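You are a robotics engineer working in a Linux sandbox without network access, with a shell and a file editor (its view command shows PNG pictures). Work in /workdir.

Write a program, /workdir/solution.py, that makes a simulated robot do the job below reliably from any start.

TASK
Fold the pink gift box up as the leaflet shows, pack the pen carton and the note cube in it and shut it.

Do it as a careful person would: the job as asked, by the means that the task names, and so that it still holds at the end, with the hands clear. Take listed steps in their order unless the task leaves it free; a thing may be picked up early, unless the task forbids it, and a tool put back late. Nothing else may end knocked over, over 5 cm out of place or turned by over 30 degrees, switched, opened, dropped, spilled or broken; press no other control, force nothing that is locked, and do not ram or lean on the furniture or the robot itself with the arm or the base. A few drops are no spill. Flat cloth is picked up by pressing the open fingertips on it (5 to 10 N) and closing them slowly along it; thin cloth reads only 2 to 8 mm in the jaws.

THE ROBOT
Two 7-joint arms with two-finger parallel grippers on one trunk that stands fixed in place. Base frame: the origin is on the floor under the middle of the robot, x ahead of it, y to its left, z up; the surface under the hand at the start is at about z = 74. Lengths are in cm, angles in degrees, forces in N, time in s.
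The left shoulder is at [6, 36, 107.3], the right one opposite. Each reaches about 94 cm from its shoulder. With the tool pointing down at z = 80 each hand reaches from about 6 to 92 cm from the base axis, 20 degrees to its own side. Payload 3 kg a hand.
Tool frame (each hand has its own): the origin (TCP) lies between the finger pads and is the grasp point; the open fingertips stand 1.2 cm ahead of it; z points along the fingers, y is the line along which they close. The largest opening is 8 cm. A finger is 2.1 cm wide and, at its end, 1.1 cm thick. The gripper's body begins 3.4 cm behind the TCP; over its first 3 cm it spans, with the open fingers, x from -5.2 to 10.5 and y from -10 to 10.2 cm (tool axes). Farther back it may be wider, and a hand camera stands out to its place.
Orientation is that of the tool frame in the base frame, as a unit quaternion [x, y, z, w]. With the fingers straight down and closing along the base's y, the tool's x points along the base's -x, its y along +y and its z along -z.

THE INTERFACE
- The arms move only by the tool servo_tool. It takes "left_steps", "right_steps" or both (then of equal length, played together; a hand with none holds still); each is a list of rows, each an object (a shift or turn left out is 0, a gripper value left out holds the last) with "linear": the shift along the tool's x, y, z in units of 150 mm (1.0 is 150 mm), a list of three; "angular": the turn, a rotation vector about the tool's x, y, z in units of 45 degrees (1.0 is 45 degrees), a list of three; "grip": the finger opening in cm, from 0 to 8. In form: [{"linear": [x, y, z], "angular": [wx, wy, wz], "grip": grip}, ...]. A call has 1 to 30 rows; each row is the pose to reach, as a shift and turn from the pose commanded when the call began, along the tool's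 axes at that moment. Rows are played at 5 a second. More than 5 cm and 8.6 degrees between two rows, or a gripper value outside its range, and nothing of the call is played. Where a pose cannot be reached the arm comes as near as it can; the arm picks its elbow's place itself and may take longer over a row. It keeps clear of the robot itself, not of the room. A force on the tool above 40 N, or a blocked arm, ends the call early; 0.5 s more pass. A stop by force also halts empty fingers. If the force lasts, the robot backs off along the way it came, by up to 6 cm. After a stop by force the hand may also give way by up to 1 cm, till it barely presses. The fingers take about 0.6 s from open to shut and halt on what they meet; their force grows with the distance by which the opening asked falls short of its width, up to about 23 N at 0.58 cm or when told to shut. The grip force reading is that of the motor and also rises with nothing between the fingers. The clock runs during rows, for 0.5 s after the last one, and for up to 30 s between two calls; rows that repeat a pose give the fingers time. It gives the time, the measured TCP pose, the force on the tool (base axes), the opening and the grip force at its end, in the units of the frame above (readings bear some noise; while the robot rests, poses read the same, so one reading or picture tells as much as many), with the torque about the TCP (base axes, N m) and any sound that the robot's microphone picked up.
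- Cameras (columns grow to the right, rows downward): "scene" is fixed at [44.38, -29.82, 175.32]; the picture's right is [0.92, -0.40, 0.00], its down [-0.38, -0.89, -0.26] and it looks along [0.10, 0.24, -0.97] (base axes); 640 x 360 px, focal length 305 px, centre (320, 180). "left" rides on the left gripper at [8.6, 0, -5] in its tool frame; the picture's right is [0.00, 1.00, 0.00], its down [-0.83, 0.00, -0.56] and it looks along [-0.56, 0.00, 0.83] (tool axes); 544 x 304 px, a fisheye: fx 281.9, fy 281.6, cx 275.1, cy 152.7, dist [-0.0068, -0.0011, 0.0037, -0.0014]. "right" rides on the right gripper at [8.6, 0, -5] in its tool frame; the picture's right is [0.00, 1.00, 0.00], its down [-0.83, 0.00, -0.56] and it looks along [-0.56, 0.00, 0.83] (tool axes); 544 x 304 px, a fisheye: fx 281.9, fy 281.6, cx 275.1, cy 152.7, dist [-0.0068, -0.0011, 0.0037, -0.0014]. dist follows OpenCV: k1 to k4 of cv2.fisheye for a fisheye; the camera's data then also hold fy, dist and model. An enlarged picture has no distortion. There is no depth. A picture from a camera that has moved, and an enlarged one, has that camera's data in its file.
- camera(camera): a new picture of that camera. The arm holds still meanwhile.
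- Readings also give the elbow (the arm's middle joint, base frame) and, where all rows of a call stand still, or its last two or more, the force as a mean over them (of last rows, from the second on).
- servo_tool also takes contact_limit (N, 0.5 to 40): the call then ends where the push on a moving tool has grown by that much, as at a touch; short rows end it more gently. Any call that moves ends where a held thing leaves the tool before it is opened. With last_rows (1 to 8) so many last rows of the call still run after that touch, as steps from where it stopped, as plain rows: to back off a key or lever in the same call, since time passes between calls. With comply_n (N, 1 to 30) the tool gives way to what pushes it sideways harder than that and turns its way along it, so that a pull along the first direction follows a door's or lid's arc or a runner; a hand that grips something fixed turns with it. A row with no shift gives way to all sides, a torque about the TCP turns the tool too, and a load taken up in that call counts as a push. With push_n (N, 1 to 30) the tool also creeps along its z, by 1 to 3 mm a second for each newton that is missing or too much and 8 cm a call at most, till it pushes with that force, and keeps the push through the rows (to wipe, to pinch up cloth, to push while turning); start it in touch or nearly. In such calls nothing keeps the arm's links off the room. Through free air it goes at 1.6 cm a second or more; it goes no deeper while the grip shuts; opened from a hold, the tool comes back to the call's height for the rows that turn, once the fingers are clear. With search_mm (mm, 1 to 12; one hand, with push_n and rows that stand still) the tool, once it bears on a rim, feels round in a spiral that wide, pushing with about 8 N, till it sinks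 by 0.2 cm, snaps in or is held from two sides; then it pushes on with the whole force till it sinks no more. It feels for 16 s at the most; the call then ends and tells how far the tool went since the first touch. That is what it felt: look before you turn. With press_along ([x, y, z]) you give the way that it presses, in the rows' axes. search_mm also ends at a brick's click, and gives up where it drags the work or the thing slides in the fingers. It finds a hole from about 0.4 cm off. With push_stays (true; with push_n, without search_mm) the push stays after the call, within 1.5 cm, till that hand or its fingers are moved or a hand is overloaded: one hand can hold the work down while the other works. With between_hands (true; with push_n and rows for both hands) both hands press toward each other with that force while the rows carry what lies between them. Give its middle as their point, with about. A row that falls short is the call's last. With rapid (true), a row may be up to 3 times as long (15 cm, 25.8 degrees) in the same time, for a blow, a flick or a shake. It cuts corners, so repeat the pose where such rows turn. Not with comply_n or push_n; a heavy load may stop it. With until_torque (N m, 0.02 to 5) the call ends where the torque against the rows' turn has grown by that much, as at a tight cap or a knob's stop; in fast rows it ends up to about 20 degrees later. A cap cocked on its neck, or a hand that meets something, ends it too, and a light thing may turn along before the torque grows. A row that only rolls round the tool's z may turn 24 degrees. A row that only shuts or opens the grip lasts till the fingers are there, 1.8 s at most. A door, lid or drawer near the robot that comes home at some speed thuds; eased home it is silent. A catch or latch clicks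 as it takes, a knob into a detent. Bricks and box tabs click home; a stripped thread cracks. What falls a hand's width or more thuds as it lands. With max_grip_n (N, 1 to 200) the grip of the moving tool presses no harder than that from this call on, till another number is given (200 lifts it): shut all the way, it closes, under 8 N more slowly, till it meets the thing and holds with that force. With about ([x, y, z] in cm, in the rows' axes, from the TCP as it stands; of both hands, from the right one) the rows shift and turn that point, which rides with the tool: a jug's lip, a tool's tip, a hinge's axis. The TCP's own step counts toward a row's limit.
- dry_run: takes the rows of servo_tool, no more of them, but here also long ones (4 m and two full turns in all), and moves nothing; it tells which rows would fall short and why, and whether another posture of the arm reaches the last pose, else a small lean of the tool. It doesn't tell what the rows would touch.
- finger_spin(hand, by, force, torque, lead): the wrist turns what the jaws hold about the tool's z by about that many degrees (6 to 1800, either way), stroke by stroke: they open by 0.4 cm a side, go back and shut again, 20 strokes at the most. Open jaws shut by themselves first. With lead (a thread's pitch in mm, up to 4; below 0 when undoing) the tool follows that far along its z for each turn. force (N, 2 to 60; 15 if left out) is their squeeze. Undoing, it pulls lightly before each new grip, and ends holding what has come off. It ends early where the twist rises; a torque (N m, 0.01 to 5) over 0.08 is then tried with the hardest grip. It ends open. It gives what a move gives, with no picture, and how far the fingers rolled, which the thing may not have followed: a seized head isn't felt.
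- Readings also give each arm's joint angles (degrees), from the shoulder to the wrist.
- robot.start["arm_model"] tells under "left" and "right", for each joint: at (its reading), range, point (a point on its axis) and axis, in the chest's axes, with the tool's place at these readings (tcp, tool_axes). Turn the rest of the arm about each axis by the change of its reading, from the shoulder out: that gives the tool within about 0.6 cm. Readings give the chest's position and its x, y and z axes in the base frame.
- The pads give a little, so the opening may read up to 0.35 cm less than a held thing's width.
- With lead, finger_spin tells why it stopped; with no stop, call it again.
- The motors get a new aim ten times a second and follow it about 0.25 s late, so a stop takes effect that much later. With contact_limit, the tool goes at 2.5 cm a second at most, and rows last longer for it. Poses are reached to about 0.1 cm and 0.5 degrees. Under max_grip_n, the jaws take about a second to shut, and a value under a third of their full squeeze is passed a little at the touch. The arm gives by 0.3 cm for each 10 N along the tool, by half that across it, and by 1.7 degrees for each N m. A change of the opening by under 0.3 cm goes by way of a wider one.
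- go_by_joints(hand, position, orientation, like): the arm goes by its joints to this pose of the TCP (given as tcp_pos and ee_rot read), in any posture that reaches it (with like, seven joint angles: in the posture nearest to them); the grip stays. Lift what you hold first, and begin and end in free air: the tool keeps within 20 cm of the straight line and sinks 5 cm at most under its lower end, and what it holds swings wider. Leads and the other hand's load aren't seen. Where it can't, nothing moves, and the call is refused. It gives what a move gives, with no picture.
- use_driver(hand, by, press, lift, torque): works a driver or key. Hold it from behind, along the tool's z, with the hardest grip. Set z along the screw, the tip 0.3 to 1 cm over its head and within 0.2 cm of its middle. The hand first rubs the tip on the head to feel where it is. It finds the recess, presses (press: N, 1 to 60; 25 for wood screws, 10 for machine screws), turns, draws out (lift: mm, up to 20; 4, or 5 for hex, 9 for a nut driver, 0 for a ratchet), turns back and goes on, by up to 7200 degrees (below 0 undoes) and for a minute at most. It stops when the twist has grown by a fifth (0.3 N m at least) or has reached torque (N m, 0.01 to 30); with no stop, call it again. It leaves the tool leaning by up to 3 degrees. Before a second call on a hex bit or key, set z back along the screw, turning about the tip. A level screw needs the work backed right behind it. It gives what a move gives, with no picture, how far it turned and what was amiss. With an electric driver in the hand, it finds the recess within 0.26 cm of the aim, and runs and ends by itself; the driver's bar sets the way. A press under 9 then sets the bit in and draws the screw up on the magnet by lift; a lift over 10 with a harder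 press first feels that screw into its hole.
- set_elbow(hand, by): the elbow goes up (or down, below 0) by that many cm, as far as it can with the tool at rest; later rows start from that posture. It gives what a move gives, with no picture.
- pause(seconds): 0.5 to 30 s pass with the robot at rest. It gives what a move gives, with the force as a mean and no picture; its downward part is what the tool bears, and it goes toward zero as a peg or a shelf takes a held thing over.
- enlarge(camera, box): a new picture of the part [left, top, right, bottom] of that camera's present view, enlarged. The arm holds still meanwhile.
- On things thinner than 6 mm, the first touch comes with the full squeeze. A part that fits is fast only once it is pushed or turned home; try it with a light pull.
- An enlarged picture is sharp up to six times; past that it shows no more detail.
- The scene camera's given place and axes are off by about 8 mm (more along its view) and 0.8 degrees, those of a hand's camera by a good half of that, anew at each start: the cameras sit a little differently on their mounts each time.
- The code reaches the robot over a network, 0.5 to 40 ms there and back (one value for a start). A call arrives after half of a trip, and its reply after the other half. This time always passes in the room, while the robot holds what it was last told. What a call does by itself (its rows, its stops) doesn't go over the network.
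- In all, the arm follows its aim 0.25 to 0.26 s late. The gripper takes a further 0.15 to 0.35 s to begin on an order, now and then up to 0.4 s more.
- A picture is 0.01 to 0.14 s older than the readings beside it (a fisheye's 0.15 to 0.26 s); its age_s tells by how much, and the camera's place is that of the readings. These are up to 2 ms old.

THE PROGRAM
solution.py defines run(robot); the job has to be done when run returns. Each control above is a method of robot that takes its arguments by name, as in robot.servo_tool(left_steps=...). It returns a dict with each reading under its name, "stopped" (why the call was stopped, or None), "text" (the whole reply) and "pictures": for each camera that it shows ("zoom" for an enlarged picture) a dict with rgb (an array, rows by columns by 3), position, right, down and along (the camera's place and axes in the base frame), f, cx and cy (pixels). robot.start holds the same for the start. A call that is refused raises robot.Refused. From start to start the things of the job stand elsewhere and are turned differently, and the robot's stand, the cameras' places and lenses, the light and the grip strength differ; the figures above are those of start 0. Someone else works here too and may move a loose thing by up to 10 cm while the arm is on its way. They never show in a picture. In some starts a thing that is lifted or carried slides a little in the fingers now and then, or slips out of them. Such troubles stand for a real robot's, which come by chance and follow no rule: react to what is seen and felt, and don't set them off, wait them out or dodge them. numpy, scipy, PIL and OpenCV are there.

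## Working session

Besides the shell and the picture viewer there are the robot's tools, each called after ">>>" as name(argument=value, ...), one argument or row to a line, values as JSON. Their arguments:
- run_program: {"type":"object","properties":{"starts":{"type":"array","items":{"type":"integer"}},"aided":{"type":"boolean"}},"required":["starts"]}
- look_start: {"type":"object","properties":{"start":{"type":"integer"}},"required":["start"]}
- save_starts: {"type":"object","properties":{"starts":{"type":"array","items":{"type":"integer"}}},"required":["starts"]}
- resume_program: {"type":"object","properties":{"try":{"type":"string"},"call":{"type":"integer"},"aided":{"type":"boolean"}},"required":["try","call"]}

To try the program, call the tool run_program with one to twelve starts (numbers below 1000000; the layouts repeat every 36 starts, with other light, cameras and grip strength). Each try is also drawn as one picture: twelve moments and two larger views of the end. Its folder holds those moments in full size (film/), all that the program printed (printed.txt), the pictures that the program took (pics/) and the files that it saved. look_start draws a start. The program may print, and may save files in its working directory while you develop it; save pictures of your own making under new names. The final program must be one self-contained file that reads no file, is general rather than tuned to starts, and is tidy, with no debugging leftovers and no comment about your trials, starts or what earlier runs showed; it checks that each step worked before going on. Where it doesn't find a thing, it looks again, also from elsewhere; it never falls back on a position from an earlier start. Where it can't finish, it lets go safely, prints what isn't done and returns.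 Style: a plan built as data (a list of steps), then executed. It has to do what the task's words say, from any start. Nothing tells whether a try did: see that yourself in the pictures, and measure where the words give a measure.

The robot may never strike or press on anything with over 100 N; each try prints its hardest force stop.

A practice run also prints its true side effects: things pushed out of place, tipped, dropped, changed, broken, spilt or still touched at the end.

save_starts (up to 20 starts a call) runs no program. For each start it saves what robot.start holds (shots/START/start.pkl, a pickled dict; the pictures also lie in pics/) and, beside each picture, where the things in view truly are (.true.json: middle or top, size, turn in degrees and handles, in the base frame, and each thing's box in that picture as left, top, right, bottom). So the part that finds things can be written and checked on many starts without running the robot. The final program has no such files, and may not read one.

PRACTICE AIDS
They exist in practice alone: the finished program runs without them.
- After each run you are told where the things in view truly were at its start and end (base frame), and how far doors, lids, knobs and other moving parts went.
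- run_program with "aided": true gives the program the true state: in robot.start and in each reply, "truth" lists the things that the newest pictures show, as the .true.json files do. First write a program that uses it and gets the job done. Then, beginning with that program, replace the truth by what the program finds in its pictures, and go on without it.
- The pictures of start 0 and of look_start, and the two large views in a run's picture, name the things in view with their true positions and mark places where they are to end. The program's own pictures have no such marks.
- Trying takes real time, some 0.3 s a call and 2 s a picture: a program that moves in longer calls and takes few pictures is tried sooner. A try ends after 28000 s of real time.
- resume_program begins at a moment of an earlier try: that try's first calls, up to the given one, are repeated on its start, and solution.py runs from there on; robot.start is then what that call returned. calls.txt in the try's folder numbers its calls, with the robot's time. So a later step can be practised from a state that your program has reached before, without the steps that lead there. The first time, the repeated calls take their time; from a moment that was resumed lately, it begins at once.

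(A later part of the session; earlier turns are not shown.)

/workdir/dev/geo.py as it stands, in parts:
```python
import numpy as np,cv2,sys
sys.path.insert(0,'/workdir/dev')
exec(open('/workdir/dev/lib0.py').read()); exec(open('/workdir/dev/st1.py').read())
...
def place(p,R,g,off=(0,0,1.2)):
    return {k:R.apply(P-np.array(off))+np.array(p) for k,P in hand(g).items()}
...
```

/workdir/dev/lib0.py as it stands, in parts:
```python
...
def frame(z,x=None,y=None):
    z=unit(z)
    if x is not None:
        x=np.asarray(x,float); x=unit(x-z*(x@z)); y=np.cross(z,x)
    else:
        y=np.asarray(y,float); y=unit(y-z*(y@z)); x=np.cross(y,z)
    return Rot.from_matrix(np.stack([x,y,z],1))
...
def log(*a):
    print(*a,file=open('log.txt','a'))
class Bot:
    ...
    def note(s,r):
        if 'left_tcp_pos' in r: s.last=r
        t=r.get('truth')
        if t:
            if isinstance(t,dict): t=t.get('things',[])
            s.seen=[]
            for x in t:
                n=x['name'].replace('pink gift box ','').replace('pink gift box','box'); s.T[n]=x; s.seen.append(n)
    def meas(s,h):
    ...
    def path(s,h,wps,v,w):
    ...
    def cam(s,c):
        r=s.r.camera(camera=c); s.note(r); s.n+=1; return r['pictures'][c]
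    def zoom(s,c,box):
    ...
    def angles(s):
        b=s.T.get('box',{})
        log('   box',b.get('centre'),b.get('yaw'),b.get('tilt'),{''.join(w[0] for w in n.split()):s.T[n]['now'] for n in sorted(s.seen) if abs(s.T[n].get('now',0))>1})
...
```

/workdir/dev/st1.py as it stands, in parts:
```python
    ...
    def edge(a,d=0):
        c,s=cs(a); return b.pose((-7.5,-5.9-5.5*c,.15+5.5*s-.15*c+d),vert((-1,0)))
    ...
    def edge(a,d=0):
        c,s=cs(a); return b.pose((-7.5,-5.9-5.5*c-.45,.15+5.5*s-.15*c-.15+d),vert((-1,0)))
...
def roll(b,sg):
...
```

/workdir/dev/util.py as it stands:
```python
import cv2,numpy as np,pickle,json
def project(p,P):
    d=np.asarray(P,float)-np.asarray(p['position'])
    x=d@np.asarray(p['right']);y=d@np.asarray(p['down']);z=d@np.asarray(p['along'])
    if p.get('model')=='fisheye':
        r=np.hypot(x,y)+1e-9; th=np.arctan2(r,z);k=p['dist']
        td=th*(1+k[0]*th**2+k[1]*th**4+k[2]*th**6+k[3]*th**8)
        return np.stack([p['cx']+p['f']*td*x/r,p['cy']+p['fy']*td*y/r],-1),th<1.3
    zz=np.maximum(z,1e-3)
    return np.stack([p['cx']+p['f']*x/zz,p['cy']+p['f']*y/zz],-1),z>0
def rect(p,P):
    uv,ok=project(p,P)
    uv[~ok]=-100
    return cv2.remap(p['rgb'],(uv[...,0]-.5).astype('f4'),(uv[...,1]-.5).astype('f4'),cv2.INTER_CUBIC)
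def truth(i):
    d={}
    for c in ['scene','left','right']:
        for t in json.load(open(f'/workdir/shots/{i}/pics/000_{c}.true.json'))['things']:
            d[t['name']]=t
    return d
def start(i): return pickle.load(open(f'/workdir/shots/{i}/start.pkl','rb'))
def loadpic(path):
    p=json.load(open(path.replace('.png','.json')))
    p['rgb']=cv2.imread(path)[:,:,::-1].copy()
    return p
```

View /tmp/m.png

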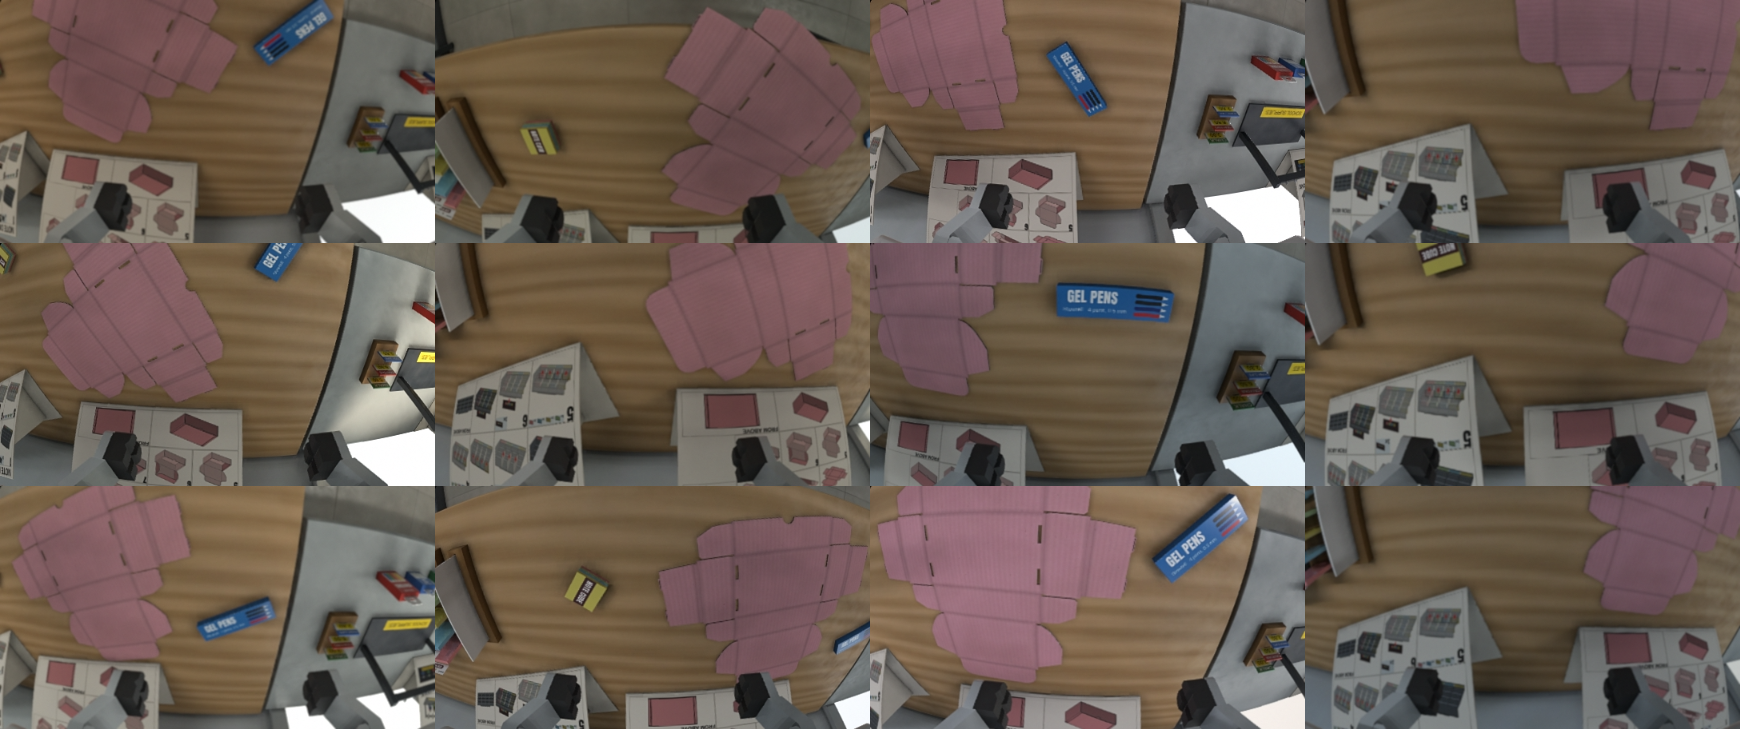

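```bash
mkdir -p /workdir/src && cd /workdir && cat > src/a_model.py <<'E'
"""Fold the flat gift box, pack the pen carton and the note cube, and shut the lid.

Lengths are in cm and angles in degrees. The box frame has its origin on the table under the
middle of the box floor, u toward the right side wall, v toward the lid and z up. A hand and
the side of the box that it works on share a sign: LEFT is -1 and RIGHT is +1.
"""
from collections import namedtuple

import cv2
import numpy as np
from scipy import ndimage
from scipy.optimize import least_squares
from scipy.spatial.transform import Rotation

LEFT, RIGHT = -1, 1
SIDES = (LEFT, RIGHT)
NAME = {LEFT: "left", RIGHT: "right"}
TABLE = 74.0
SQUARE = -90.0


class Failed(Exception):
    """A step did not have the result that the next one needs."""


def require(condition, complaint):
    if not condition:
        raise Failed(complaint)


def cos_sin(angle):
    return np.cos(np.radians(angle)), np.sin(np.radians(angle))


def about(axis, angle):
    return Rotation.from_euler(axis, angle, degrees=True)


def wrapped(angle, period=360.0):
    return (angle + period / 2) % period - period / 2


def sweep(start, end, step):
    """Values from start to end, both included, at most step apart."""
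    return np.linspace(start, end, int(np.ceil(abs(end - start) / step)) + 1)


class Place(namedtuple("Place", "x y yaw")):
    """Where a thing lies on the table."""

    def point(self, local):
        """Base coordinates of points given in the thing's own frame."""
        c, s = cos_sin(self.yaw)
        return np.asarray(local, float) @ np.array([[c, s, 0], [-s, c, 0], [0, 0, 1]]) + (self.x, self.y, TABLE)

    def local(self, point):
        c, s = cos_sin(self.yaw)
        return (np.asarray(point, float) - (self.x, self.y, TABLE)) @ np.array([[c, -s, 0], [s, c, 0], [0, 0, 1]])

    def distance(self, other):
        return np.hypot(self.x - other.x, self.y - other.y)


# ---------------------------------------------------------------- the shapes of the things

CARD = 0.3
HALF_DEPTH, HALF_WIDTH, WALL, LID = 5.9, 9.83, 5.5, 11.45


def dense(corners, step=0.7):
    """A closed outline with points at most step apart."""
    corners = np.asarray(corners, float)
    return np.vstack([np.linspace(a, b, int(np.ceil(np.linalg.norm(b - a) / step)), endpoint=False)
                      for a, b in zip(corners, np.roll(corners, -1, 0))])


def mirrored(half):
    return half + [(-u, v) for u, v in reversed(half)]


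def blank_panels():
    """Each panel's parent, a point on its crease, the crease's axis and its outline when flat."""
    panels = {
        "floor": (None, (0, 0), (1, 0), mirrored([(9.83, -5.9), (9.83, 5.9)])),
        "front": ("floor", (0, -5.9), (-1, 0), mirrored([(9.49, -5.9), (9.49, -11.4), (1.1, -11.4), (0.6, -10.5)])),
        "back": ("floor", (0, 5.9), (1, 0), mirrored([(9.49, 5.9), (9.49, 11.4)])),
        "lid": ("back", (0, 11.4), (1, 0), mirrored([(8.7, 11.4), (8.7, 22.85)])),
        "flap": ("lid", (0, 22.85), (1, 0), mirrored([(8.2, 22.85), (8.2, 26.5), (7.0, 27.75)])),
    }
    ear = [(9.49, 6.15), (14.9, 6.15), (14.8, 9.7), (12.4, 11.1), (9.49, 11.2)]
    sided = {
        "front ear": ("front", 9.49, [(u, -v) for u, v in ear]),
        "back ear": ("back", 9.49, ear),
        "wing": ("lid", 8.7, [(8.7, 11.7), (10.3, 12.5), (11.7, 14), (13.1, 16.5), (13.2, 20.6), (8.7, 22.3)]),
        "outer": ("floor", 9.83, [(9.83, -5.9), (15.33, -5.9), (15.33, 5.9), (9.83, 5.9)]),
        "rim": ("outer", 15.33, [(15.33, -5.9), (16.0, -5.6), (16.0, 5.6), (15.33, 5.9)]),
        "inner": ("rim", 16.0, [(16.0, -5.6), (21.5, -5.3), (21.5, 5.3), (16.0, 5.6)]),
    }
    for side in SIDES:
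        for name, (parent, crease, outline) in sided.items():
            parent = (parent, side) if parent in sided else parent
            panels[name, side] = (parent, (side * crease, 0), (0, -side), [(side * u, v) for u, v in outline])
    return {name: (parent, np.array([*point, 0.0]), np.array([*axis, 0.0]), np.pad(dense(outline), ((0, 0), (0, 1))))
            for name, (parent, point, axis, outline) in panels.items()}


PANELS = blank_panels()


def box_faces(place, folds, eye):
    """The outline of each panel's face that is turned to the eye, for these crease angles."""
    frames, faces = {None: (np.eye(3), np.array([0, 0, CARD / 2]))}, []
    eye = place.local(eye)
    for name, (parent, point, axis, outline) in PANELS.items():
        turn, shift = frames[parent]
        fold = cv2.Rodrigues(axis * np.radians(folds.get(name, 0.0)))[0]
        turn, shift = frames[name] = turn @ fold, shift + turn @ (point - fold @ point)
        facing = np.clip((eye - shift) @ turn[:, 2], -1, 1) * CARD / 2
        faces.append(place.point(outline @ turn.T + shift + facing * turn[:, 2]))
    return faces


def block_faces(size):
    """The six outlines of a block that stands on the table."""
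    x, y = size[0] / 2, size[1] / 2
    low = np.array([(-x, -y, 0), (x, -y, 0), (x, y, 0), (-x, y, 0)])
    high = low + (0, 0, size[2])
    sides = [[low[k - 1], low[k], high[k], high[k - 1]] for k in range(4)]
    return [dense(face, 0.4) for face in (low, high, *sides)]


Item = namedtuple("Item", "name size colour period hand")
PEN = Item("pen carton", (15.0, 4.2, 1.7), "blue", 180, LEFT)
CUBE = Item("note cube", (5.1, 5.1, 2.4), "yellow", 90, RIGHT)
ITEMS = (PEN, CUBE)
E
cat > src/b_vision.py <<'E'


# ---------------------------------------------------------------- seeing

class View:
    """A picture with its camera. mount corrects the camera's given place and axes."""

    def __init__(self, picture, mount):
        self.picture, self.mount = picture, mount
        self.eye = np.array(picture["position"], float)
        self.axes = np.array([picture["right"], picture["down"], picture["along"]], float)
        level = np.log(cv2.GaussianBlur(picture["rgb"].astype(np.float32), (0, 0), 0.8) + 4)
        red, blue = level[..., 0] - level[..., 1], level[..., 2] - level[..., 1]
        lit = level[..., 1] > 3.0
        woody = lit & (red > 0.09) & (red < 0.35) & (blue < -0.17) & (blue > -0.5)
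        wood_red, wood_blue = (np.median(red[woody]), np.median(blue[woody])) if woody.mean() > 0.03 else (0.2, -0.31)
        red, blue = red - wood_red, blue - wood_blue
        self.pinkness, self.coolness = red + blue, -red
        self.colours = {
            "wood": lit & (abs(red) < 0.075) & (abs(blue) < 0.14),
            "pink": lit & (red + blue > 0.3) & (red > -0.02),
            "blue": lit & (red < -0.35) & (blue > 0.4),
            "yellow": lit & (red < -0.08) & (blue < -0.04),
        }

    def pixels(self, points, mount=None):
        mount = self.mount if mount is None else mount
        x, y, z = np.moveaxis(((points - self.eye) @ self.axes.T - mount[:3]) @ cv2.Rodrigues(np.radians(mount[3:]))[0], -1, 0)
        lens, radius = self.picture, np.hypot(x, y) + 1e-9
        angle = np.minimum(np.arctan2(radius, z), 1.45)
        if lens.get("model") == "fisheye":
            spread = angle * (1 + sum(k * angle ** (2 * n + 2) for n, k in enumerate(lens["dist"])))
        else:
            spread = np.tan(angle)
        return np.stack([lens["cx"] + lens["f"] * spread * x / radius,
                         lens["cy"] + lens.get("fy", lens["f"]) * spread * y / radius], -1) - 0.5

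    def cover(self, faces):
        """The pixels that these faces would cover."""
        mask = np.zeros(self.pinkness.shape, np.uint8)
        for face in faces:
            cv2.fillPoly(mask, [np.round(self.pixels(face) * 16).astype(np.int32)], 1, shift=4)
        return mask


def sample(image, pixels, outside=0.0):
    pixels = pixels.astype(np.float32)
    return cv2.remap(image.astype(np.float32), pixels[..., 0], pixels[..., 1], cv2.INTER_LINEAR, borderValue=outside)


CELL = 0.5
MAP_X, MAP_Y = np.arange(15, 110, CELL), np.arange(-80, 80, CELL)
MAP = np.stack(np.meshgrid(MAP_X, MAP_Y, indexing="ij"), -1)


def from_above(view, colour, height):
    """How much of each map cell shows this colour, were it all at that height over the table."""
    points = np.concatenate([MAP, np.full((*MAP.shape[:2], 1), TABLE + height)], -1)
    return sample(view.colours[colour], view.pixels(points))


def footprint(faces, corner=(MAP_X[0], MAP_Y[0]), shape=MAP.shape[:2]):
    """The map cells under these faces."""
    mask = np.zeros(shape, np.uint8)
    for face in faces:
        cv2.fillPoly(mask, [np.round((face[:, 1::-1] - corner[::-1]) / CELL * 16).astype(np.int32)], 1, shift=4)
    return mask


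def search(evidence, faces_at, yaws, radius):
    """The place where a shape best fits a map of +1 (its colour) and -1 (bare table), and a score up to 1."""
    cells = 2 * int(radius / CELL) + 1
    best = (-np.inf, None)
    for yaw in yaws:
        inside = footprint(faces_at(Place(0, 0, yaw)), (-radius, -radius), (cells, cells)).astype(np.float32)
        around = cv2.dilate(inside, np.ones((7, 7))) - inside
        score = cv2.filter2D(evidence, -1, 0.65 * inside / inside.sum() - 0.35 * around / around.sum(),
                             borderType=cv2.BORDER_CONSTANT)
        cell = np.unravel_index(score.argmax(), score.shape)
        if score[cell] > best[0]:
            best = (score[cell], Place(*MAP[cell], wrapped(yaw)))
    return best


def search_blank(views):
    votes = sum(from_above(view, "pink", CARD) - from_above(view, "wood", CARD) for view in views)
    return search(np.clip(votes, -1, 1), lambda place: box_faces(place, {}, (0, 0, 200)), range(0, 360, 4), 32)


def search_item(item, views):
    top = block_faces(item.size)[1]
    found = []
    for view in views:
        evidence = from_above(view, item.colour, item.size[2])
        evidence = cv2.morphologyEx(evidence, cv2.MORPH_CLOSE, np.ones((6, 6))) - from_above(view, "wood", item.size[2])
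        found.append(search(evidence, lambda place: [place.point(top)], range(0, item.period, 6), 10))
    return max(found, key=lambda hit: hit[0])


def match_outline(view, faces, image, contrast, reach):
    """For the points on the faces' joint outline: their numbers, normals, and the nearby edges in the image."""
    mask = view.cover(faces)
    outlines = [view.pixels(face) for face in faces]
    points = np.vstack(outlines)
    along = np.vstack([np.roll(line, -1, 0) - np.roll(line, 1, 0) for line in outlines])
    normals = along[:, ::-1] * (1, -1) / (np.linalg.norm(along, axis=1, keepdims=True) + 1e-9)
    probes = sample(mask, points[:, None] + normals[:, None] * np.array([-5, -2.5, 2.5, 5])[:, None], np.nan)
    behind, ahead = probes[:, :2].mean(1), probes[:, 2:].mean(1)
    numbers = np.flatnonzero(abs(behind - ahead) > 0.9)
    if not len(numbers):
        return numbers, np.zeros((0, 2)), np.zeros((0, 2)), 0
    points, normals = points[numbers], normals[numbers] * np.sign(behind - ahead)[numbers, None]
    offsets = np.arange(-reach - 2, reach + 2.1, 0.5)
    profile = sample(image, points[:, None] + normals[:, None] * offsets[:, None], np.nan)
    drop, offsets = np.nan_to_num(profile[:, :-8] - profile[:, 8:]), offsets[4:-4]
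    peak = (drop * (1 - 0.25 * abs(offsets) / reach)).argmax(1)
    height = drop[np.arange(len(peak)), peak]
    weight = np.clip(drop - height[:, None] / 2, 0, None) * (abs(offsets - offsets[peak, None]) <= 3)
    shift = (weight * offsets).sum(1) / (weight.sum(1) + 1e-9)
    good = (height > contrast) & (peak > 0) & (peak < len(offsets) - 1)
    return numbers[good], normals[good], (points + normals * shift[:, None])[good], len(numbers)


def fit_outline(views, faces_of, guess, doubt, feature, contrast, mount_of=None, reaches=(16, 10, 6, 4, 3)):
    """Shift the numbers in guess, each by about its doubt at most, till the modelled outline lies on the seen one.

    Gives the numbers and the share of the outline that then lies on an edge.
    """
    guess, doubt = np.array(guess, float), np.array(doubt, float)
    values, share = guess, 0.0

    def misses(trial):
        rows = [(trial - guess) / doubt]
        for view, (numbers, normals, edges, _) in zip(views, matches):
            pixels = view.pixels(np.vstack(faces_of(trial, view.eye))[numbers], mount_of and mount_of(trial, view))
            rows.append(((pixels - edges) * normals).sum(1))
        return np.concatenate(rows)

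    for reach in reaches:
        for view in views if mount_of else ():
            view.mount[:] = mount_of(values, view)
        matches = [match_outline(view, faces_of(values, view.eye), getattr(view, feature), contrast, reach) for view in views]
        result = least_squares(misses, values, loss="cauchy", f_scale=reach / 4, x_scale=doubt, max_nfev=8)
        values = result.x
        share = (abs(result.fun[len(guess):]) < 1.5).sum() / max(20, sum(match[3] for match in matches))
    return values, share


def fit_item(item, place, views, lift=0.0):
    faces = [face + (0, 0, lift) for face in block_faces(item.size)]
    values, share = fit_outline(views, lambda v, eye: [Place(*v).point(face) for face in faces],
                                place, (2, 2, 10), "coolness", 0.06)
    return Place(*values), share


def fit_box(place, folds, loose, views):
    """The box's place and crease angles; loose gives the creases to measure, with their doubts."""
    def folds_of(values):
        return {**folds, **dict(zip(loose, values[3:]))}

    values, share = fit_outline(views, lambda v, eye: box_faces(Place(*v[:3]), folds_of(v), eye),
                                [*place, *(folds.get(name, 0) for name in loose)], [1, 1, 3, *loose.values()],
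                                "pinkness", 0.18)
    return Place(*values[:3]), folds_of(values), share


def calibrate(place, views, mounts):
    """Find the flat blank's place together with the two hand cameras' mounts."""
    def mount_of(values, view):
        return values[3:9] if view.mount is mounts[LEFT] else values[9:]

    values, share = fit_outline(views, lambda v, eye: box_faces(Place(*v[:3]), {}, eye),
                                [*place, *np.zeros(12)], [2, 2, 5] + [0.5] * 12, "pinkness", 0.18, mount_of)
    mounts[LEFT][:], mounts[RIGHT][:] = values[3:9], values[9:]
    return Place(*values[:3]), share


def table_top(views, things):
    """The map cells of bare table, counting those under the given footprints, in one piece."""
    wood = np.max([from_above(view, "wood", 0) for view in views], 0) > 0.5
    wood = ndimage.binary_opening(wood, np.ones((3, 3)))
    pieces, _ = ndimage.label(wood | ndimage.binary_dilation(things, iterations=4))
    return ndimage.binary_fill_holes(pieces == np.bincount(pieces[things]).argmax())
E
cat > /tmp/t1.py <<'E'
import sys,time; sys.path.insert(0,'/workdir/dev')
from util import truth,start
exec(open('/workdir/src/a_model.py').read()+open('/workdir/src/b_vision.py').read())
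np.set_printoptions(precision=2,suppress=True,linewidth=200)
ims=[]
for i in range(36):
    t=truth(i); s=start(i); t0=time.time()
    V=[View(p,np.zeros(6)) for p in s['pictures'].values()]
    def err(p,n,per): q=t[n]; return np.array([p.x-q['centre'][0],p.y-q['centre'][1],wrapped(p.yaw-q['yaw'],per)]).round(1)
    sc,b=search_blank(V); out=[i,round(float(sc),2),err(b,'pink gift box',360)]
    F=box_faces(b,{},(0,0,200))
    for it in ITEMS:
        sc,p=search_item(it,V); out+=[round(float(sc),2),err(p,it.name,it.period)]; F.append(p.point(block_faces(it.size)[0]))
    m=footprint(F)>0; T=table_top(V,m)
    im=np.uint8(T*150+m*100)[::-1,::-1].copy(); cv2.putText(im,str(i),(3,14),0,.5,255,1); ims.append(im)
    print(*out,round(time.time()-t0,1))
cv2.imwrite('/tmp/m.png',np.vstack([np.hstack(ims[i:i+6]) for i in range(0,36,6)]))
E
python3 /tmp/t1.py
```

```text
0 0.85 [-0.7  0.  -2. ] 0.81 [-0.1 -0.4  0. ] 0.84 [-2.5 -0.4 -3. ] 2.5
1 0.81 [ 0.6  1.1 -3. ] 0.82 [-0.4  0.8  1. ] 0.82 [ 0.3 -2.2  8. ] 2.4
2 0.92 [ 0.2 -0.3 -1. ] 0.87 [0.5 0.2 2. ] 0.8 [ 0.5  1.9 -7. ] 2.3
3 0.91 [-0.2  0.   0. ] 0.84 [ 0.   0.3 -3. ] 0.78 [-0.1  0.4 -1. ] 2.4
4 0.92 [-0.3 -0.1 -1. ] 0.84 [0.6 0.6 0. ] 0.5 [27.3 92.1 34. ] 2.3
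5 0.88 [-0.3 -0.2  0. ] 0.87 [0.1 0.3 0. ] 0.77 [-0.1  0.6  0. ] 2.1
6 0.86 [-0.6  0.1  2. ] 0.77 [-0.2  0.6 -3. ] 0.68 [ 0.8  0.5 -5. ] 2.3
7 0.85 [ 0.3 -0.3 -1. ] 0.82 [-0.6 -0.7 -3. ] 0.53 [ 2.  -1.6 37. ] 2.3
8 0.88 [0.  0.4 1. ] 0.89 [0.5 0.3 0. ] 0.79 [0.3 0.6 3. ] 2.3
9 0.85 [ 0.7 -1.2  1. ] 0.78 [0.3 0.2 3. ] 0.73 [ 1.  -2.4 -5. ] 2.3
10 0.85 [ 0.3 -0.5  1. ] 0.77 [ 2.1  1.1 -1. ] 0.75 [ 2.   1.6 -6. ] 2.3
11 0.92 [-0.5 -0.3  1. ] 0.85 [ 0.4 -0.2  3. ] 0.73 [-0.6 -0.5  2. ] 2.2
12 0.9 [-0.7 -0.3  1. ] 0.86 [-0.6  0.3 -3. ] 0.76 [-0.8  0.8 -5. ] 2.2
13 0.89 [ 0.4  0.3 -1. ] 0.83 [-0.1  0.3 -1. ] 0.77 [ 0.8 -0.5 -1. ] 2.2
14 0.93 [ 0.  -0.1  0. ] 0.9 [ 0.   0.7 -1. ] 0.77 [-0.4  1.   0. ] 2.2
15 0.85 [-0.2  0.3 -2. ] 0.79 [ 1.9  1.3 -2. ] 0.55 [28.2 81.   1. ] 2.3
16 0.9 [0.3 0.2 1. ] 0.79 [1.1 0.  0. ] 0.76 [ 0.7 -0.2  5. ] 2.3
17 0.84 [-0.2  0.3  0. ] 0.8 [0.3 2.  1. ] 0.8 [-0.3 -0.1 -4. ] 2.3
18 0.9 [-0.9 -0.2  3. ] 0.75 [-1.2  0.5  0. ] 0.71 [0.4 0.  0. ] 2.3
19 0.79 [ 1.8 -0.2  1. ] 0.8 [2.8 0.  1. ] 0.85 [ 2.7  0.4 -1. ] 2.1
20 0.87 [0.5 0.4 2. ] 0.84 [-0.4  0.5 -1. ] 0.78 [ 0.2  0.2 -4. ] 2.3
21 0.85 [-0.6 -0.1  1. ] 0.83 [-0.7 -0.2  3. ] 0.78 [-0.2 -0.2 -5. ] 2.2
22 0.86 [ 0.9  0.9 -2. ] 0.79 [ 2.5  2.  -1. ] 0.75 [ 3.8  1.6 12. ] 2.2
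23 0.82 [-0.1 -0.9  2. ] 0.85 [-0.1  0.5 -1. ] 0.76 [ 0.2  0.9 -1. ] 2.2
24 0.88 [-0.4  0.5 -1. ] 0.79 [-0.9  1.7  0. ] 0.69 [-0.5  0.9  3. ] 2.3
25 0.83 [ 0.4 -0.3  0. ] 0.88 [ 0.1  0.4 -2. ] 0.72 [-0.3 -0.3  6. ] 2.3
26 0.8 [0.6 0.1 0. ] 0.88 [0.4 0.1 1. ] 0.76 [ 0.5 -0.4 -3. ] 2.3
27 0.91 [ 0.2 -0.2  1. ] 0.85 [-1.3 -0.3 -1. ] 0.8 [0.6 0.5 3. ] 2.2
28 0.9 [ 0.6  0.2 -3. ] 0.84 [ 0.2 -0.2  2. ] 0.75 [-0.3  1.  -7. ] 2.3
29 0.91 [-0.3  0.3  0. ] 0.86 [ 0.4 -0.4 -1. ] 0.74 [ 0.   0.9 -5. ] 2.0
30 0.83 [ 0.6  0.3 -1. ] 0.88 [0.  0.1 3. ] 0.63 [1.3 1.3 1. ] 2.1
31 0.87 [-0.9 -0.5  1. ] 0.83 [ 0.3 -0.3  1. ] 0.73 [-0.4  0.   1. ] 2.0
32 0.92 [-0.4  0.8 -1. ] 0.87 [-0.9  1.   1. ] 0.79 [0.  1.7 1. ] 2.4
33 0.88 [ 0.2  0.3 -2. ] 0.74 [-0.8  1.1  1. ] 0.78 [-0.4  2.8 -6. ] 2.2
34 0.9 [-0.3 -0.5  1. ] 0.87 [ 0.1 -0.2  0. ] 0.73 [-0.4 -0.3  3. ] 2.2
35 0.9 [-0.3  0.3 -1. ] 0.78 [-0.6  1.5  2. ] 0.79 [-0.8  2.1  0. ] 2.1
```

View /tmp/m.png

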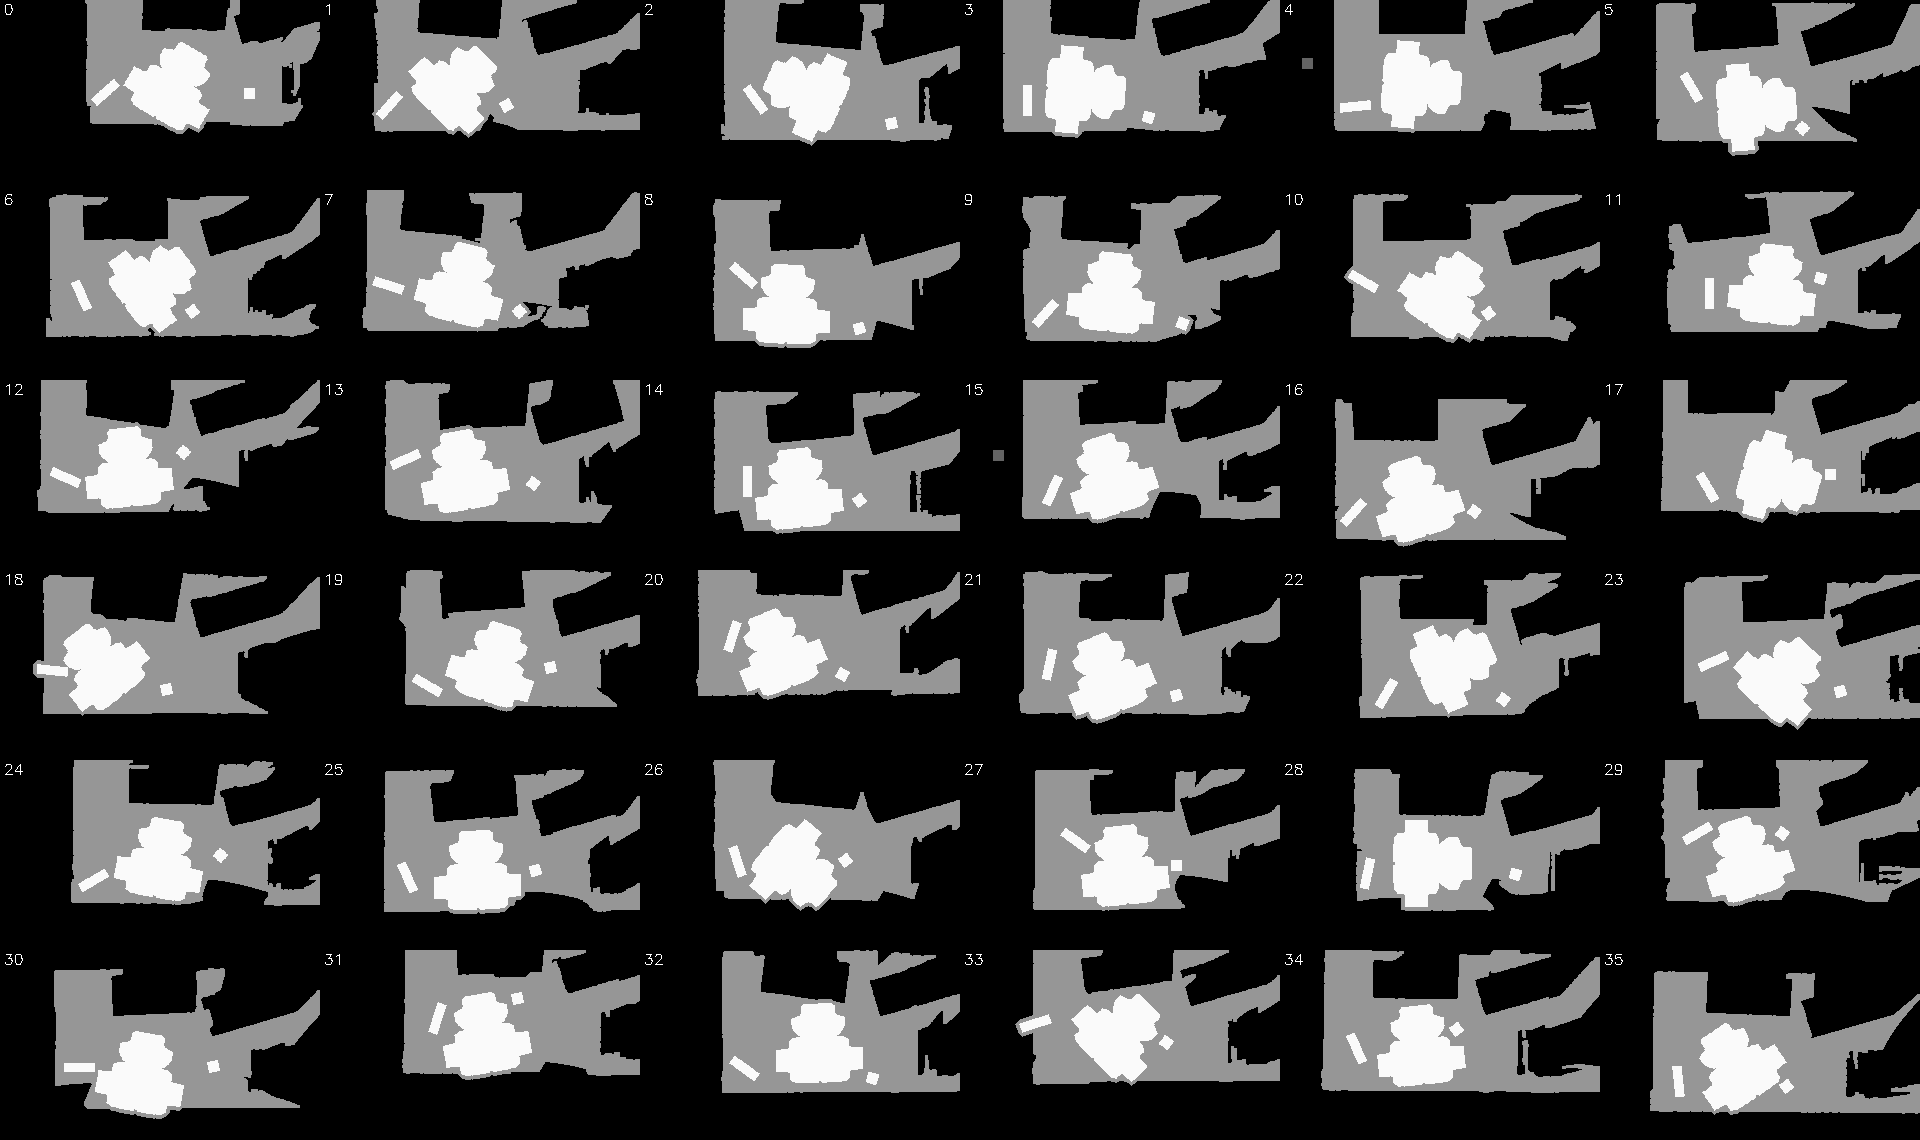

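```bash
cd /workdir; cat runs/*/log.txt runs/*/printed.txt 2>/dev/null | grep -o -i -E "(stopped|row [0-9]+|the (left|right) [a-z]+ leant|heard|approached|short by|the held).*" | sed -E 's/[0-9.-]+/N/g' | cut -c1-170 | sort | uniq -c | sort -rn | head -30; python3 - <<'E'
import pickle
s=pickle.load(open('/workdir/shots/0/start.pkl','rb'))
print([k for k in s]); print(s['arm_model']['left']['range'],s['arm_model']['right']['range'])
E
```

```text
     14 stopped in row N (left hand): the force on the tool passed its limit at N N (the readings are from after the 
      4 approached as far as the arm can: row N (row N: the arm would meet the robot's body; 
      3 row N (row N: the arm would meet the robot's body; short by N cm and N degrees; no clear posture reaches the last pose from here; it does with the tool turned by [N,
      3 heard: click, click
      3 approached as far as the arm can: row N (row N: the arm would meet the other arm; sho
      3 approached as far as the arm can: row N (row N: the arm would meet the other arm; s
      3 approached as far as the arm can: row N (row N: the arm is stretched; short by N cm and N degrees)
      2 stopped in row N (right hand): the force on the tool passed its limit at N N (the readings are from after the
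      2 stopped in row N (right hand): the force on the tool changed by as much as was asked; the commanded pose now lies on the row's line, as far along as the tool got stopped 
      2 stopped in row N (left hand): the held thing left the tool; the commanded pose is now the measured one
      2 row N (row N: the arm would meet the robot's body; short by N cm and N degrees; no clear posture reaches the last pose from here; it does with the tool turned by [N
      1 the left forearm leant on something, up to N N
      1 stopped', 'text', 'time_s', 'left_tcp_pos', 'left_ee_rot', 'left_contact_force', 'left_moment', 'left_finger_gap', 'left_gripper_force', 'left_joint angles', 'left_elbow'
      1 stopped in row N (right hand): the held thing left the tool; the commanded pose is now the measured one
      1 stopped in row N (left hand): the force on the tool passed its limit at N N (the readings are from after the
      1 stopped in row N (left hand): the force on the tool changed by as much as was asked; the commanded pose now lies on the row's line, as far along as the tool got stopped i
      1 row N (row N: the arm would meet the robot's body; short by N cm and N degrees; no clear posture reaches the last pose from here)
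      1 heard: click, click TOUCH
      1 approached as far as the arm can: row N (row N: the arm would meet the robot's body
      1 approached as far as the arm can: row N (row N: the arm would meet the other arm; shor
      1 approached as far as the arm can: row N (row N: the arm would meet the other arm; sh
      1 approached as far as the arm can: row N (row N: the arm is stretched; short by N cm 
      1 approached as far as the arm can: row N (row N: joint N, N at its end (N is at the 
      1 approached as far as the arm can: row N (row N: joint N at its end (N is at the shou
['stopped', 'text', 'time_s', 'left_tcp_pos', 'left_ee_rot', 'left_contact_force', 'left_moment', 'left_finger_gap', 'left_gripper_force', 'left_joint angles', 'left_elbow', 'right_tcp_pos', 'right_ee_rot', 'right_contact_force', 'right_moment', 'right_finger_gap', 'right_gripper_force', 'right_joint angles', 'right_elbow', 'chest position', 'chest axes', 'pictures', 'arm_model']
[[-164.0, 164.0], [-99.0, 99.0], [-164.0, 164.0], [6.0, 174.0], [-164.0, 164.0], [-33.0, 179.0], [-209.0, 119.0]] [[-164.0, 164.0], [-99.0, 99.0], [-164.0, 164.0], [6.0, 174.0], [-164.0, 164.0], [-33.0, 179.0], [-209.0, 119.0]]
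```

```bash
cd /workdir; sed -n '/^def run/,$p' runs/013_start8/solution.py | cut -c1-240; head -12 runs/013_start8/log.txt | cut -c1-200; for r in 022 027 028 029 031 032; do echo == $r; sed -n '/^def run/,$p' runs/${r}_start8/solution.py | cut -c1-220; done; head -60 runs/027_start8/log.txt | cut -c1-170
```

```text
def run(robot):
    b=Bot(robot); b.setbox()
    def cage(z,g=None): return dict(left=[b.pose((-12.9,12.6,z),D,g=g)],right=[b.pose((12.9,12.6,z),D,g=g)])
    b.go(**cage(10,0)); b.go(**cage(1)); b.go(**cage(.03),v=.3)
    b.setbox([37.7,6,0],-90)
    b.go(**cage(.03),v=.6); b.angles(); b.go(**cage(6))
    b.cam('right'); b.angles(); b.setbox()
    if b.c[0]>39: return
    RL=Rx(20)*D; RR=side(1,35)
    b.go(right=[b.pose((20,18,15),RR,g=0),b.pose((16,18,4),RR),b.pose((16,18,1.2),RR)],left=[b.pose((0,-9,6),D,g=8),b.pose((0,-9,.6),D)]); b.J('right')
    b.go(left=[b.pose((0,-9,-1.5),D)]*2,v=.3)
    b.cam('right'); b.angles()
    b.go(right=[b.pose((11.3,18,1.2),RR)],v=1)
    b.go(left=[b.pose((0,-9,1),D)],v=.4)
    b.press('left',(1,0,.6),RL,8,.5); b.J('left'); b.cam('right'); b.angles()
    def arc(a):
        c,s=cs(a); return b.pose((11.3,5.9+12.1*c,1.2+11*s),RR)
    prev=0
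    for top in (30,60,90,105):
        b.go(right=[arc(a) for a in range(prev,top+1,5)]+[arc(top)]*4); b.angles(); prev=top
        b.cam('right'); b.angles()
    b.go(right=[arc(a) for a in range(105,50,-5)]+[(None,)]*4); b.zoomat('scene',b.P(0,8,5),40); b.angles()
    b.note(robot.pause(seconds=10)); b.angles()
#1 l tip=[-12.81  12.71  10.35] e=0.38 F=[-0.4 -0.2  0.3] g=0.0 r tip=[12.98 12.49  9.89] e=0.18 F=[ 0.2 -0.7 -0.1] g=0.0
#2 l tip=[-12.74  12.86   1.39] e=0.50 F=[ 0.8 -1.2  1.4] g=0.0 r tip=[12.99 12.44  1.01] e=0.19 F=[-0.2 -0.5  0.5] g=0.0
#3 l tip=[-12.83  12.6    0.11] e=0.11 F=[ 0.3 -0.5  0.3] g=0.0 r tip=[12.93 12.54  0.1 ] e=0.10 F=[-0.3 -1.8 -0.6] g=0.0
#4 l tip=[-12.9   12.76   0.04] e=0.16 F=[0.7 0.2 0. ] g=0.0 r tip=[12.94 12.65  0.02] e=0.06 F=[0.6 0.7 0.2] g=0.0
   box [38.3, 6.0, 74.2] -91.0 0 {}
#5 l tip=[-12.91  12.73   6.09] e=0.16 F=[-0.7 -0.3  0.5] g=0.0 r tip=[12.86 12.49  6.04] e=0.12 F=[-0.2  1.1 -0.2] g=0.0
   box [38.3, 6.0, 74.2] -91.0 0 {}
#7 l tip=[-0.01 -8.87  0.61] e=0.13 F=[-0.6  1.  -0.4] g=8.0 r tip=[16.04 18.04  1.03] e=0.18 F=[-0.1 -0.  -0.4] g=0.0
   J right [-4.1, 40.5, 20.0, 120.7, 81.7, 41.3, 26.7]
#8 l tip=[-0.03 -9.03 -1.52] e=0.05 F=[-0.1  0.5  1.4] g=8.0
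   box [37.6, 6.0, 75.5] -91.0 23 {'bw': -1.1, 'fw': -1.3}
#10 r tip=[11.29 17.9   1.23] e=0.10 F=[0.2 0.  0.9] g=0.0
== 022
def run(robot):
    b=Bot(robot); b.setbox([42.5,2.9,0],-91)
    stageA2(b)
== 027
def run(robot):
    b=Bot(robot); b.setbox([42.5,2.9,0],-91)
    stageB2(b); b.setbox(); stageB3(b)
== 028
def run(robot):
    b=Bot(robot); b.setbox([42.6,2.9,0],-91)
    stageB4(b)
    b.go(left=[b.pose((-22,5,20),vert((1,-1))),b.pose((-24,-6,12),side(-1,60))],right=[b.pose((14,-6,12),vert((1,0)),g=5)])
    grab(b,-1,62,88); ears(b,-1)
== 029
def run(robot):
    b=Bot(robot); b.setbox([42.6,2.9,0],-91.5); b.J('right')
    raiseflap(b,-1); roll(b,-1)
== 031
def run(robot):
    b=Bot(robot); b.setbox([42.0,2.6,0],-92); sg=-1; W='left'
    b.go(**{W:[dpose(b,sg,10.5-g,2.6,g,v=-1) for g in(4,3.5,3,3,3)]}); b.angles()
    b.go(**{W:[dpose(b,sg,7.4,1.1,3,v=-1)]},v=.3,contact_limit=10); b.angles()
    b.go(**{W:[b.pose((sg*9.2,-1,1.1),D,g=0)]*8}); b.angles(); log(b.last['text'][-400:],b.last['left_gripper_force']); b.cam(W)
    b.note(robot.pause(seconds=3)); b.angles(); log(b.last['left_finger_gap'])
    b.go(**{W:[b.pose((sg*9.49,-1,1.8),D,g=0)]*8}); b.angles();  log(b.last['text'][-400:],b.last['left_gripper_force']); b.cam(W)
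    b.go(**{W:[b.pose((sg*9.49,-1,1.4),D,g=3)]*5}); b.angles(); b.cam(W)
== 032
def run(robot):
    b=Bot(robot); b.setbox([42.6,2.4,0],-93); sg=-1; W='left'
    log(robot.start['text'][:1500])
    b.cam('right'); b.angles(); b.cam('left')
    b.note(robot.pause(seconds=2)); b.angles(); log(b.last['left_finger_gap'],b.last['right_contact_force'],b.last['left_contact_force'])
    b.go(**{W:[b.rel(W,(0,0,0),g=3)]*5}); b.angles(); b.cam(W); log(b.last['text'][-400:])
#1 r tip=[ 7.58 -6.79  2.49] e=0.12 F=[ 0.4 -0.3  2.1] g=0.26
   box [42.7, 2.8, 74.2] -91.0 0 {'fw': 65.7}
#2 l tip=[-5.98  8.85  5.01] e=0.16 F=[ 0.3 -0.5  0.4] g=3.03
#4 l tip=[-6.17  8.95  0.56] e=0.00 F=[-0.   0.1  1.3] g=3.03 TOUCH
#5 l tip=[-6.15  8.99  0.51] e=0.75 F=[-7.6 -5.9 20. ] g=3.03
   box [42.7, 2.8, 74.2] -91.0 0 {'fw': 65.8}
#6 r tip=[ 7.68  0.83 12.76] e=0.18 F=[ 4.4 -0.7 -1.8] g=0.26
   box [45.5, 2.7, 79.3] -91.0 58 {'bw': 55.8, 'fw': 53.5, 'l': 1.9}
#7 r tip=[ 7.54 -4.89  7.69] e=0.14 F=[ 2.5  1.7 -1. ] g=0.26
   box [43.3, 2.8, 76.6] -92.0 24 {'bw': 24.1, 'fw': 60.1}
   box [43.2, 2.9, 76.6] -91.0 24 {'bw': 23.7, 'fw': 60.8}
#9 l tip=[-15.79  18.    19.95] e=0.22 F=[-0.9 -0.  -0.3] g=0.0
   box [43.2, 2.9, 76.6] -91.0 24 {'bw': 23.8, 'fw': 60.7}
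#10 r tip=[ 7.56 -6.84  2.54] e=0.21 F=[ 0.5 -1.5  5.2] g=0.27
   box [42.7, 2.9, 74.1] -91.0 0 {'bw': 21.5, 'fw': 65.6}
#11 r tip=[18.47  0.03  9.97] e=0.05 F=[-0.4 -0.1 -0.4] g=6.98
   box [42.7, 2.9, 74.2] -91.0 0 {'bw': 21.5, 'fw': 60.5}
#15 r tip=[18.54  1.15  0.54] e=0.00 F=[-0.2  0.2 -0.1] g=6.98 TOUCH
#16 r tip=[18.52  1.14  0.46] e=0.72 F=[-0.  -4.4 24.1] g=7.01
   box [42.7, 2.9, 74.2] -91.0 0 {'bw': 21.5, 'fw': 60.5}
#17 l tip=[ 0.24 30.26  4.29] e=0.28 F=[-0.6 -0.3  0.1] g=0.0
   J left [16.2, 58.5, 15.5, 70.7, -17.2, 53.2, 33.7]
#18 l tip=[ 0.3   7.09 20.28] e=0.33 F=[-0.5  1.4 -0.5] g=0.0
   box [42.6, 2.9, 74.2] -91.0 0 {'bw': 81.6, 'fw': 60.5, 'l': 10.6, 'tf': 2.8}
#20 l tip=[ 0.07 -5.85 15.54] e=0.16 F=[-0.8  0.6  1. ] g=0.0
   box [42.6, 2.9, 74.2] -91.0 0 {'bw': 122.7, 'fw': 60.5, 'l': 9.6, 'tf': 2.7}
#21 l tip=[ 0.19 -9.58 11.76] e=0.22 F=[0.5 1.9 0.5] g=0.0
   box [42.6, 2.9, 74.2] -91.0 0 {'bw': 135.9, 'fw': 60.5, 'l': 12.3, 'rbe': -1.2, 'tf': 2.6}
```

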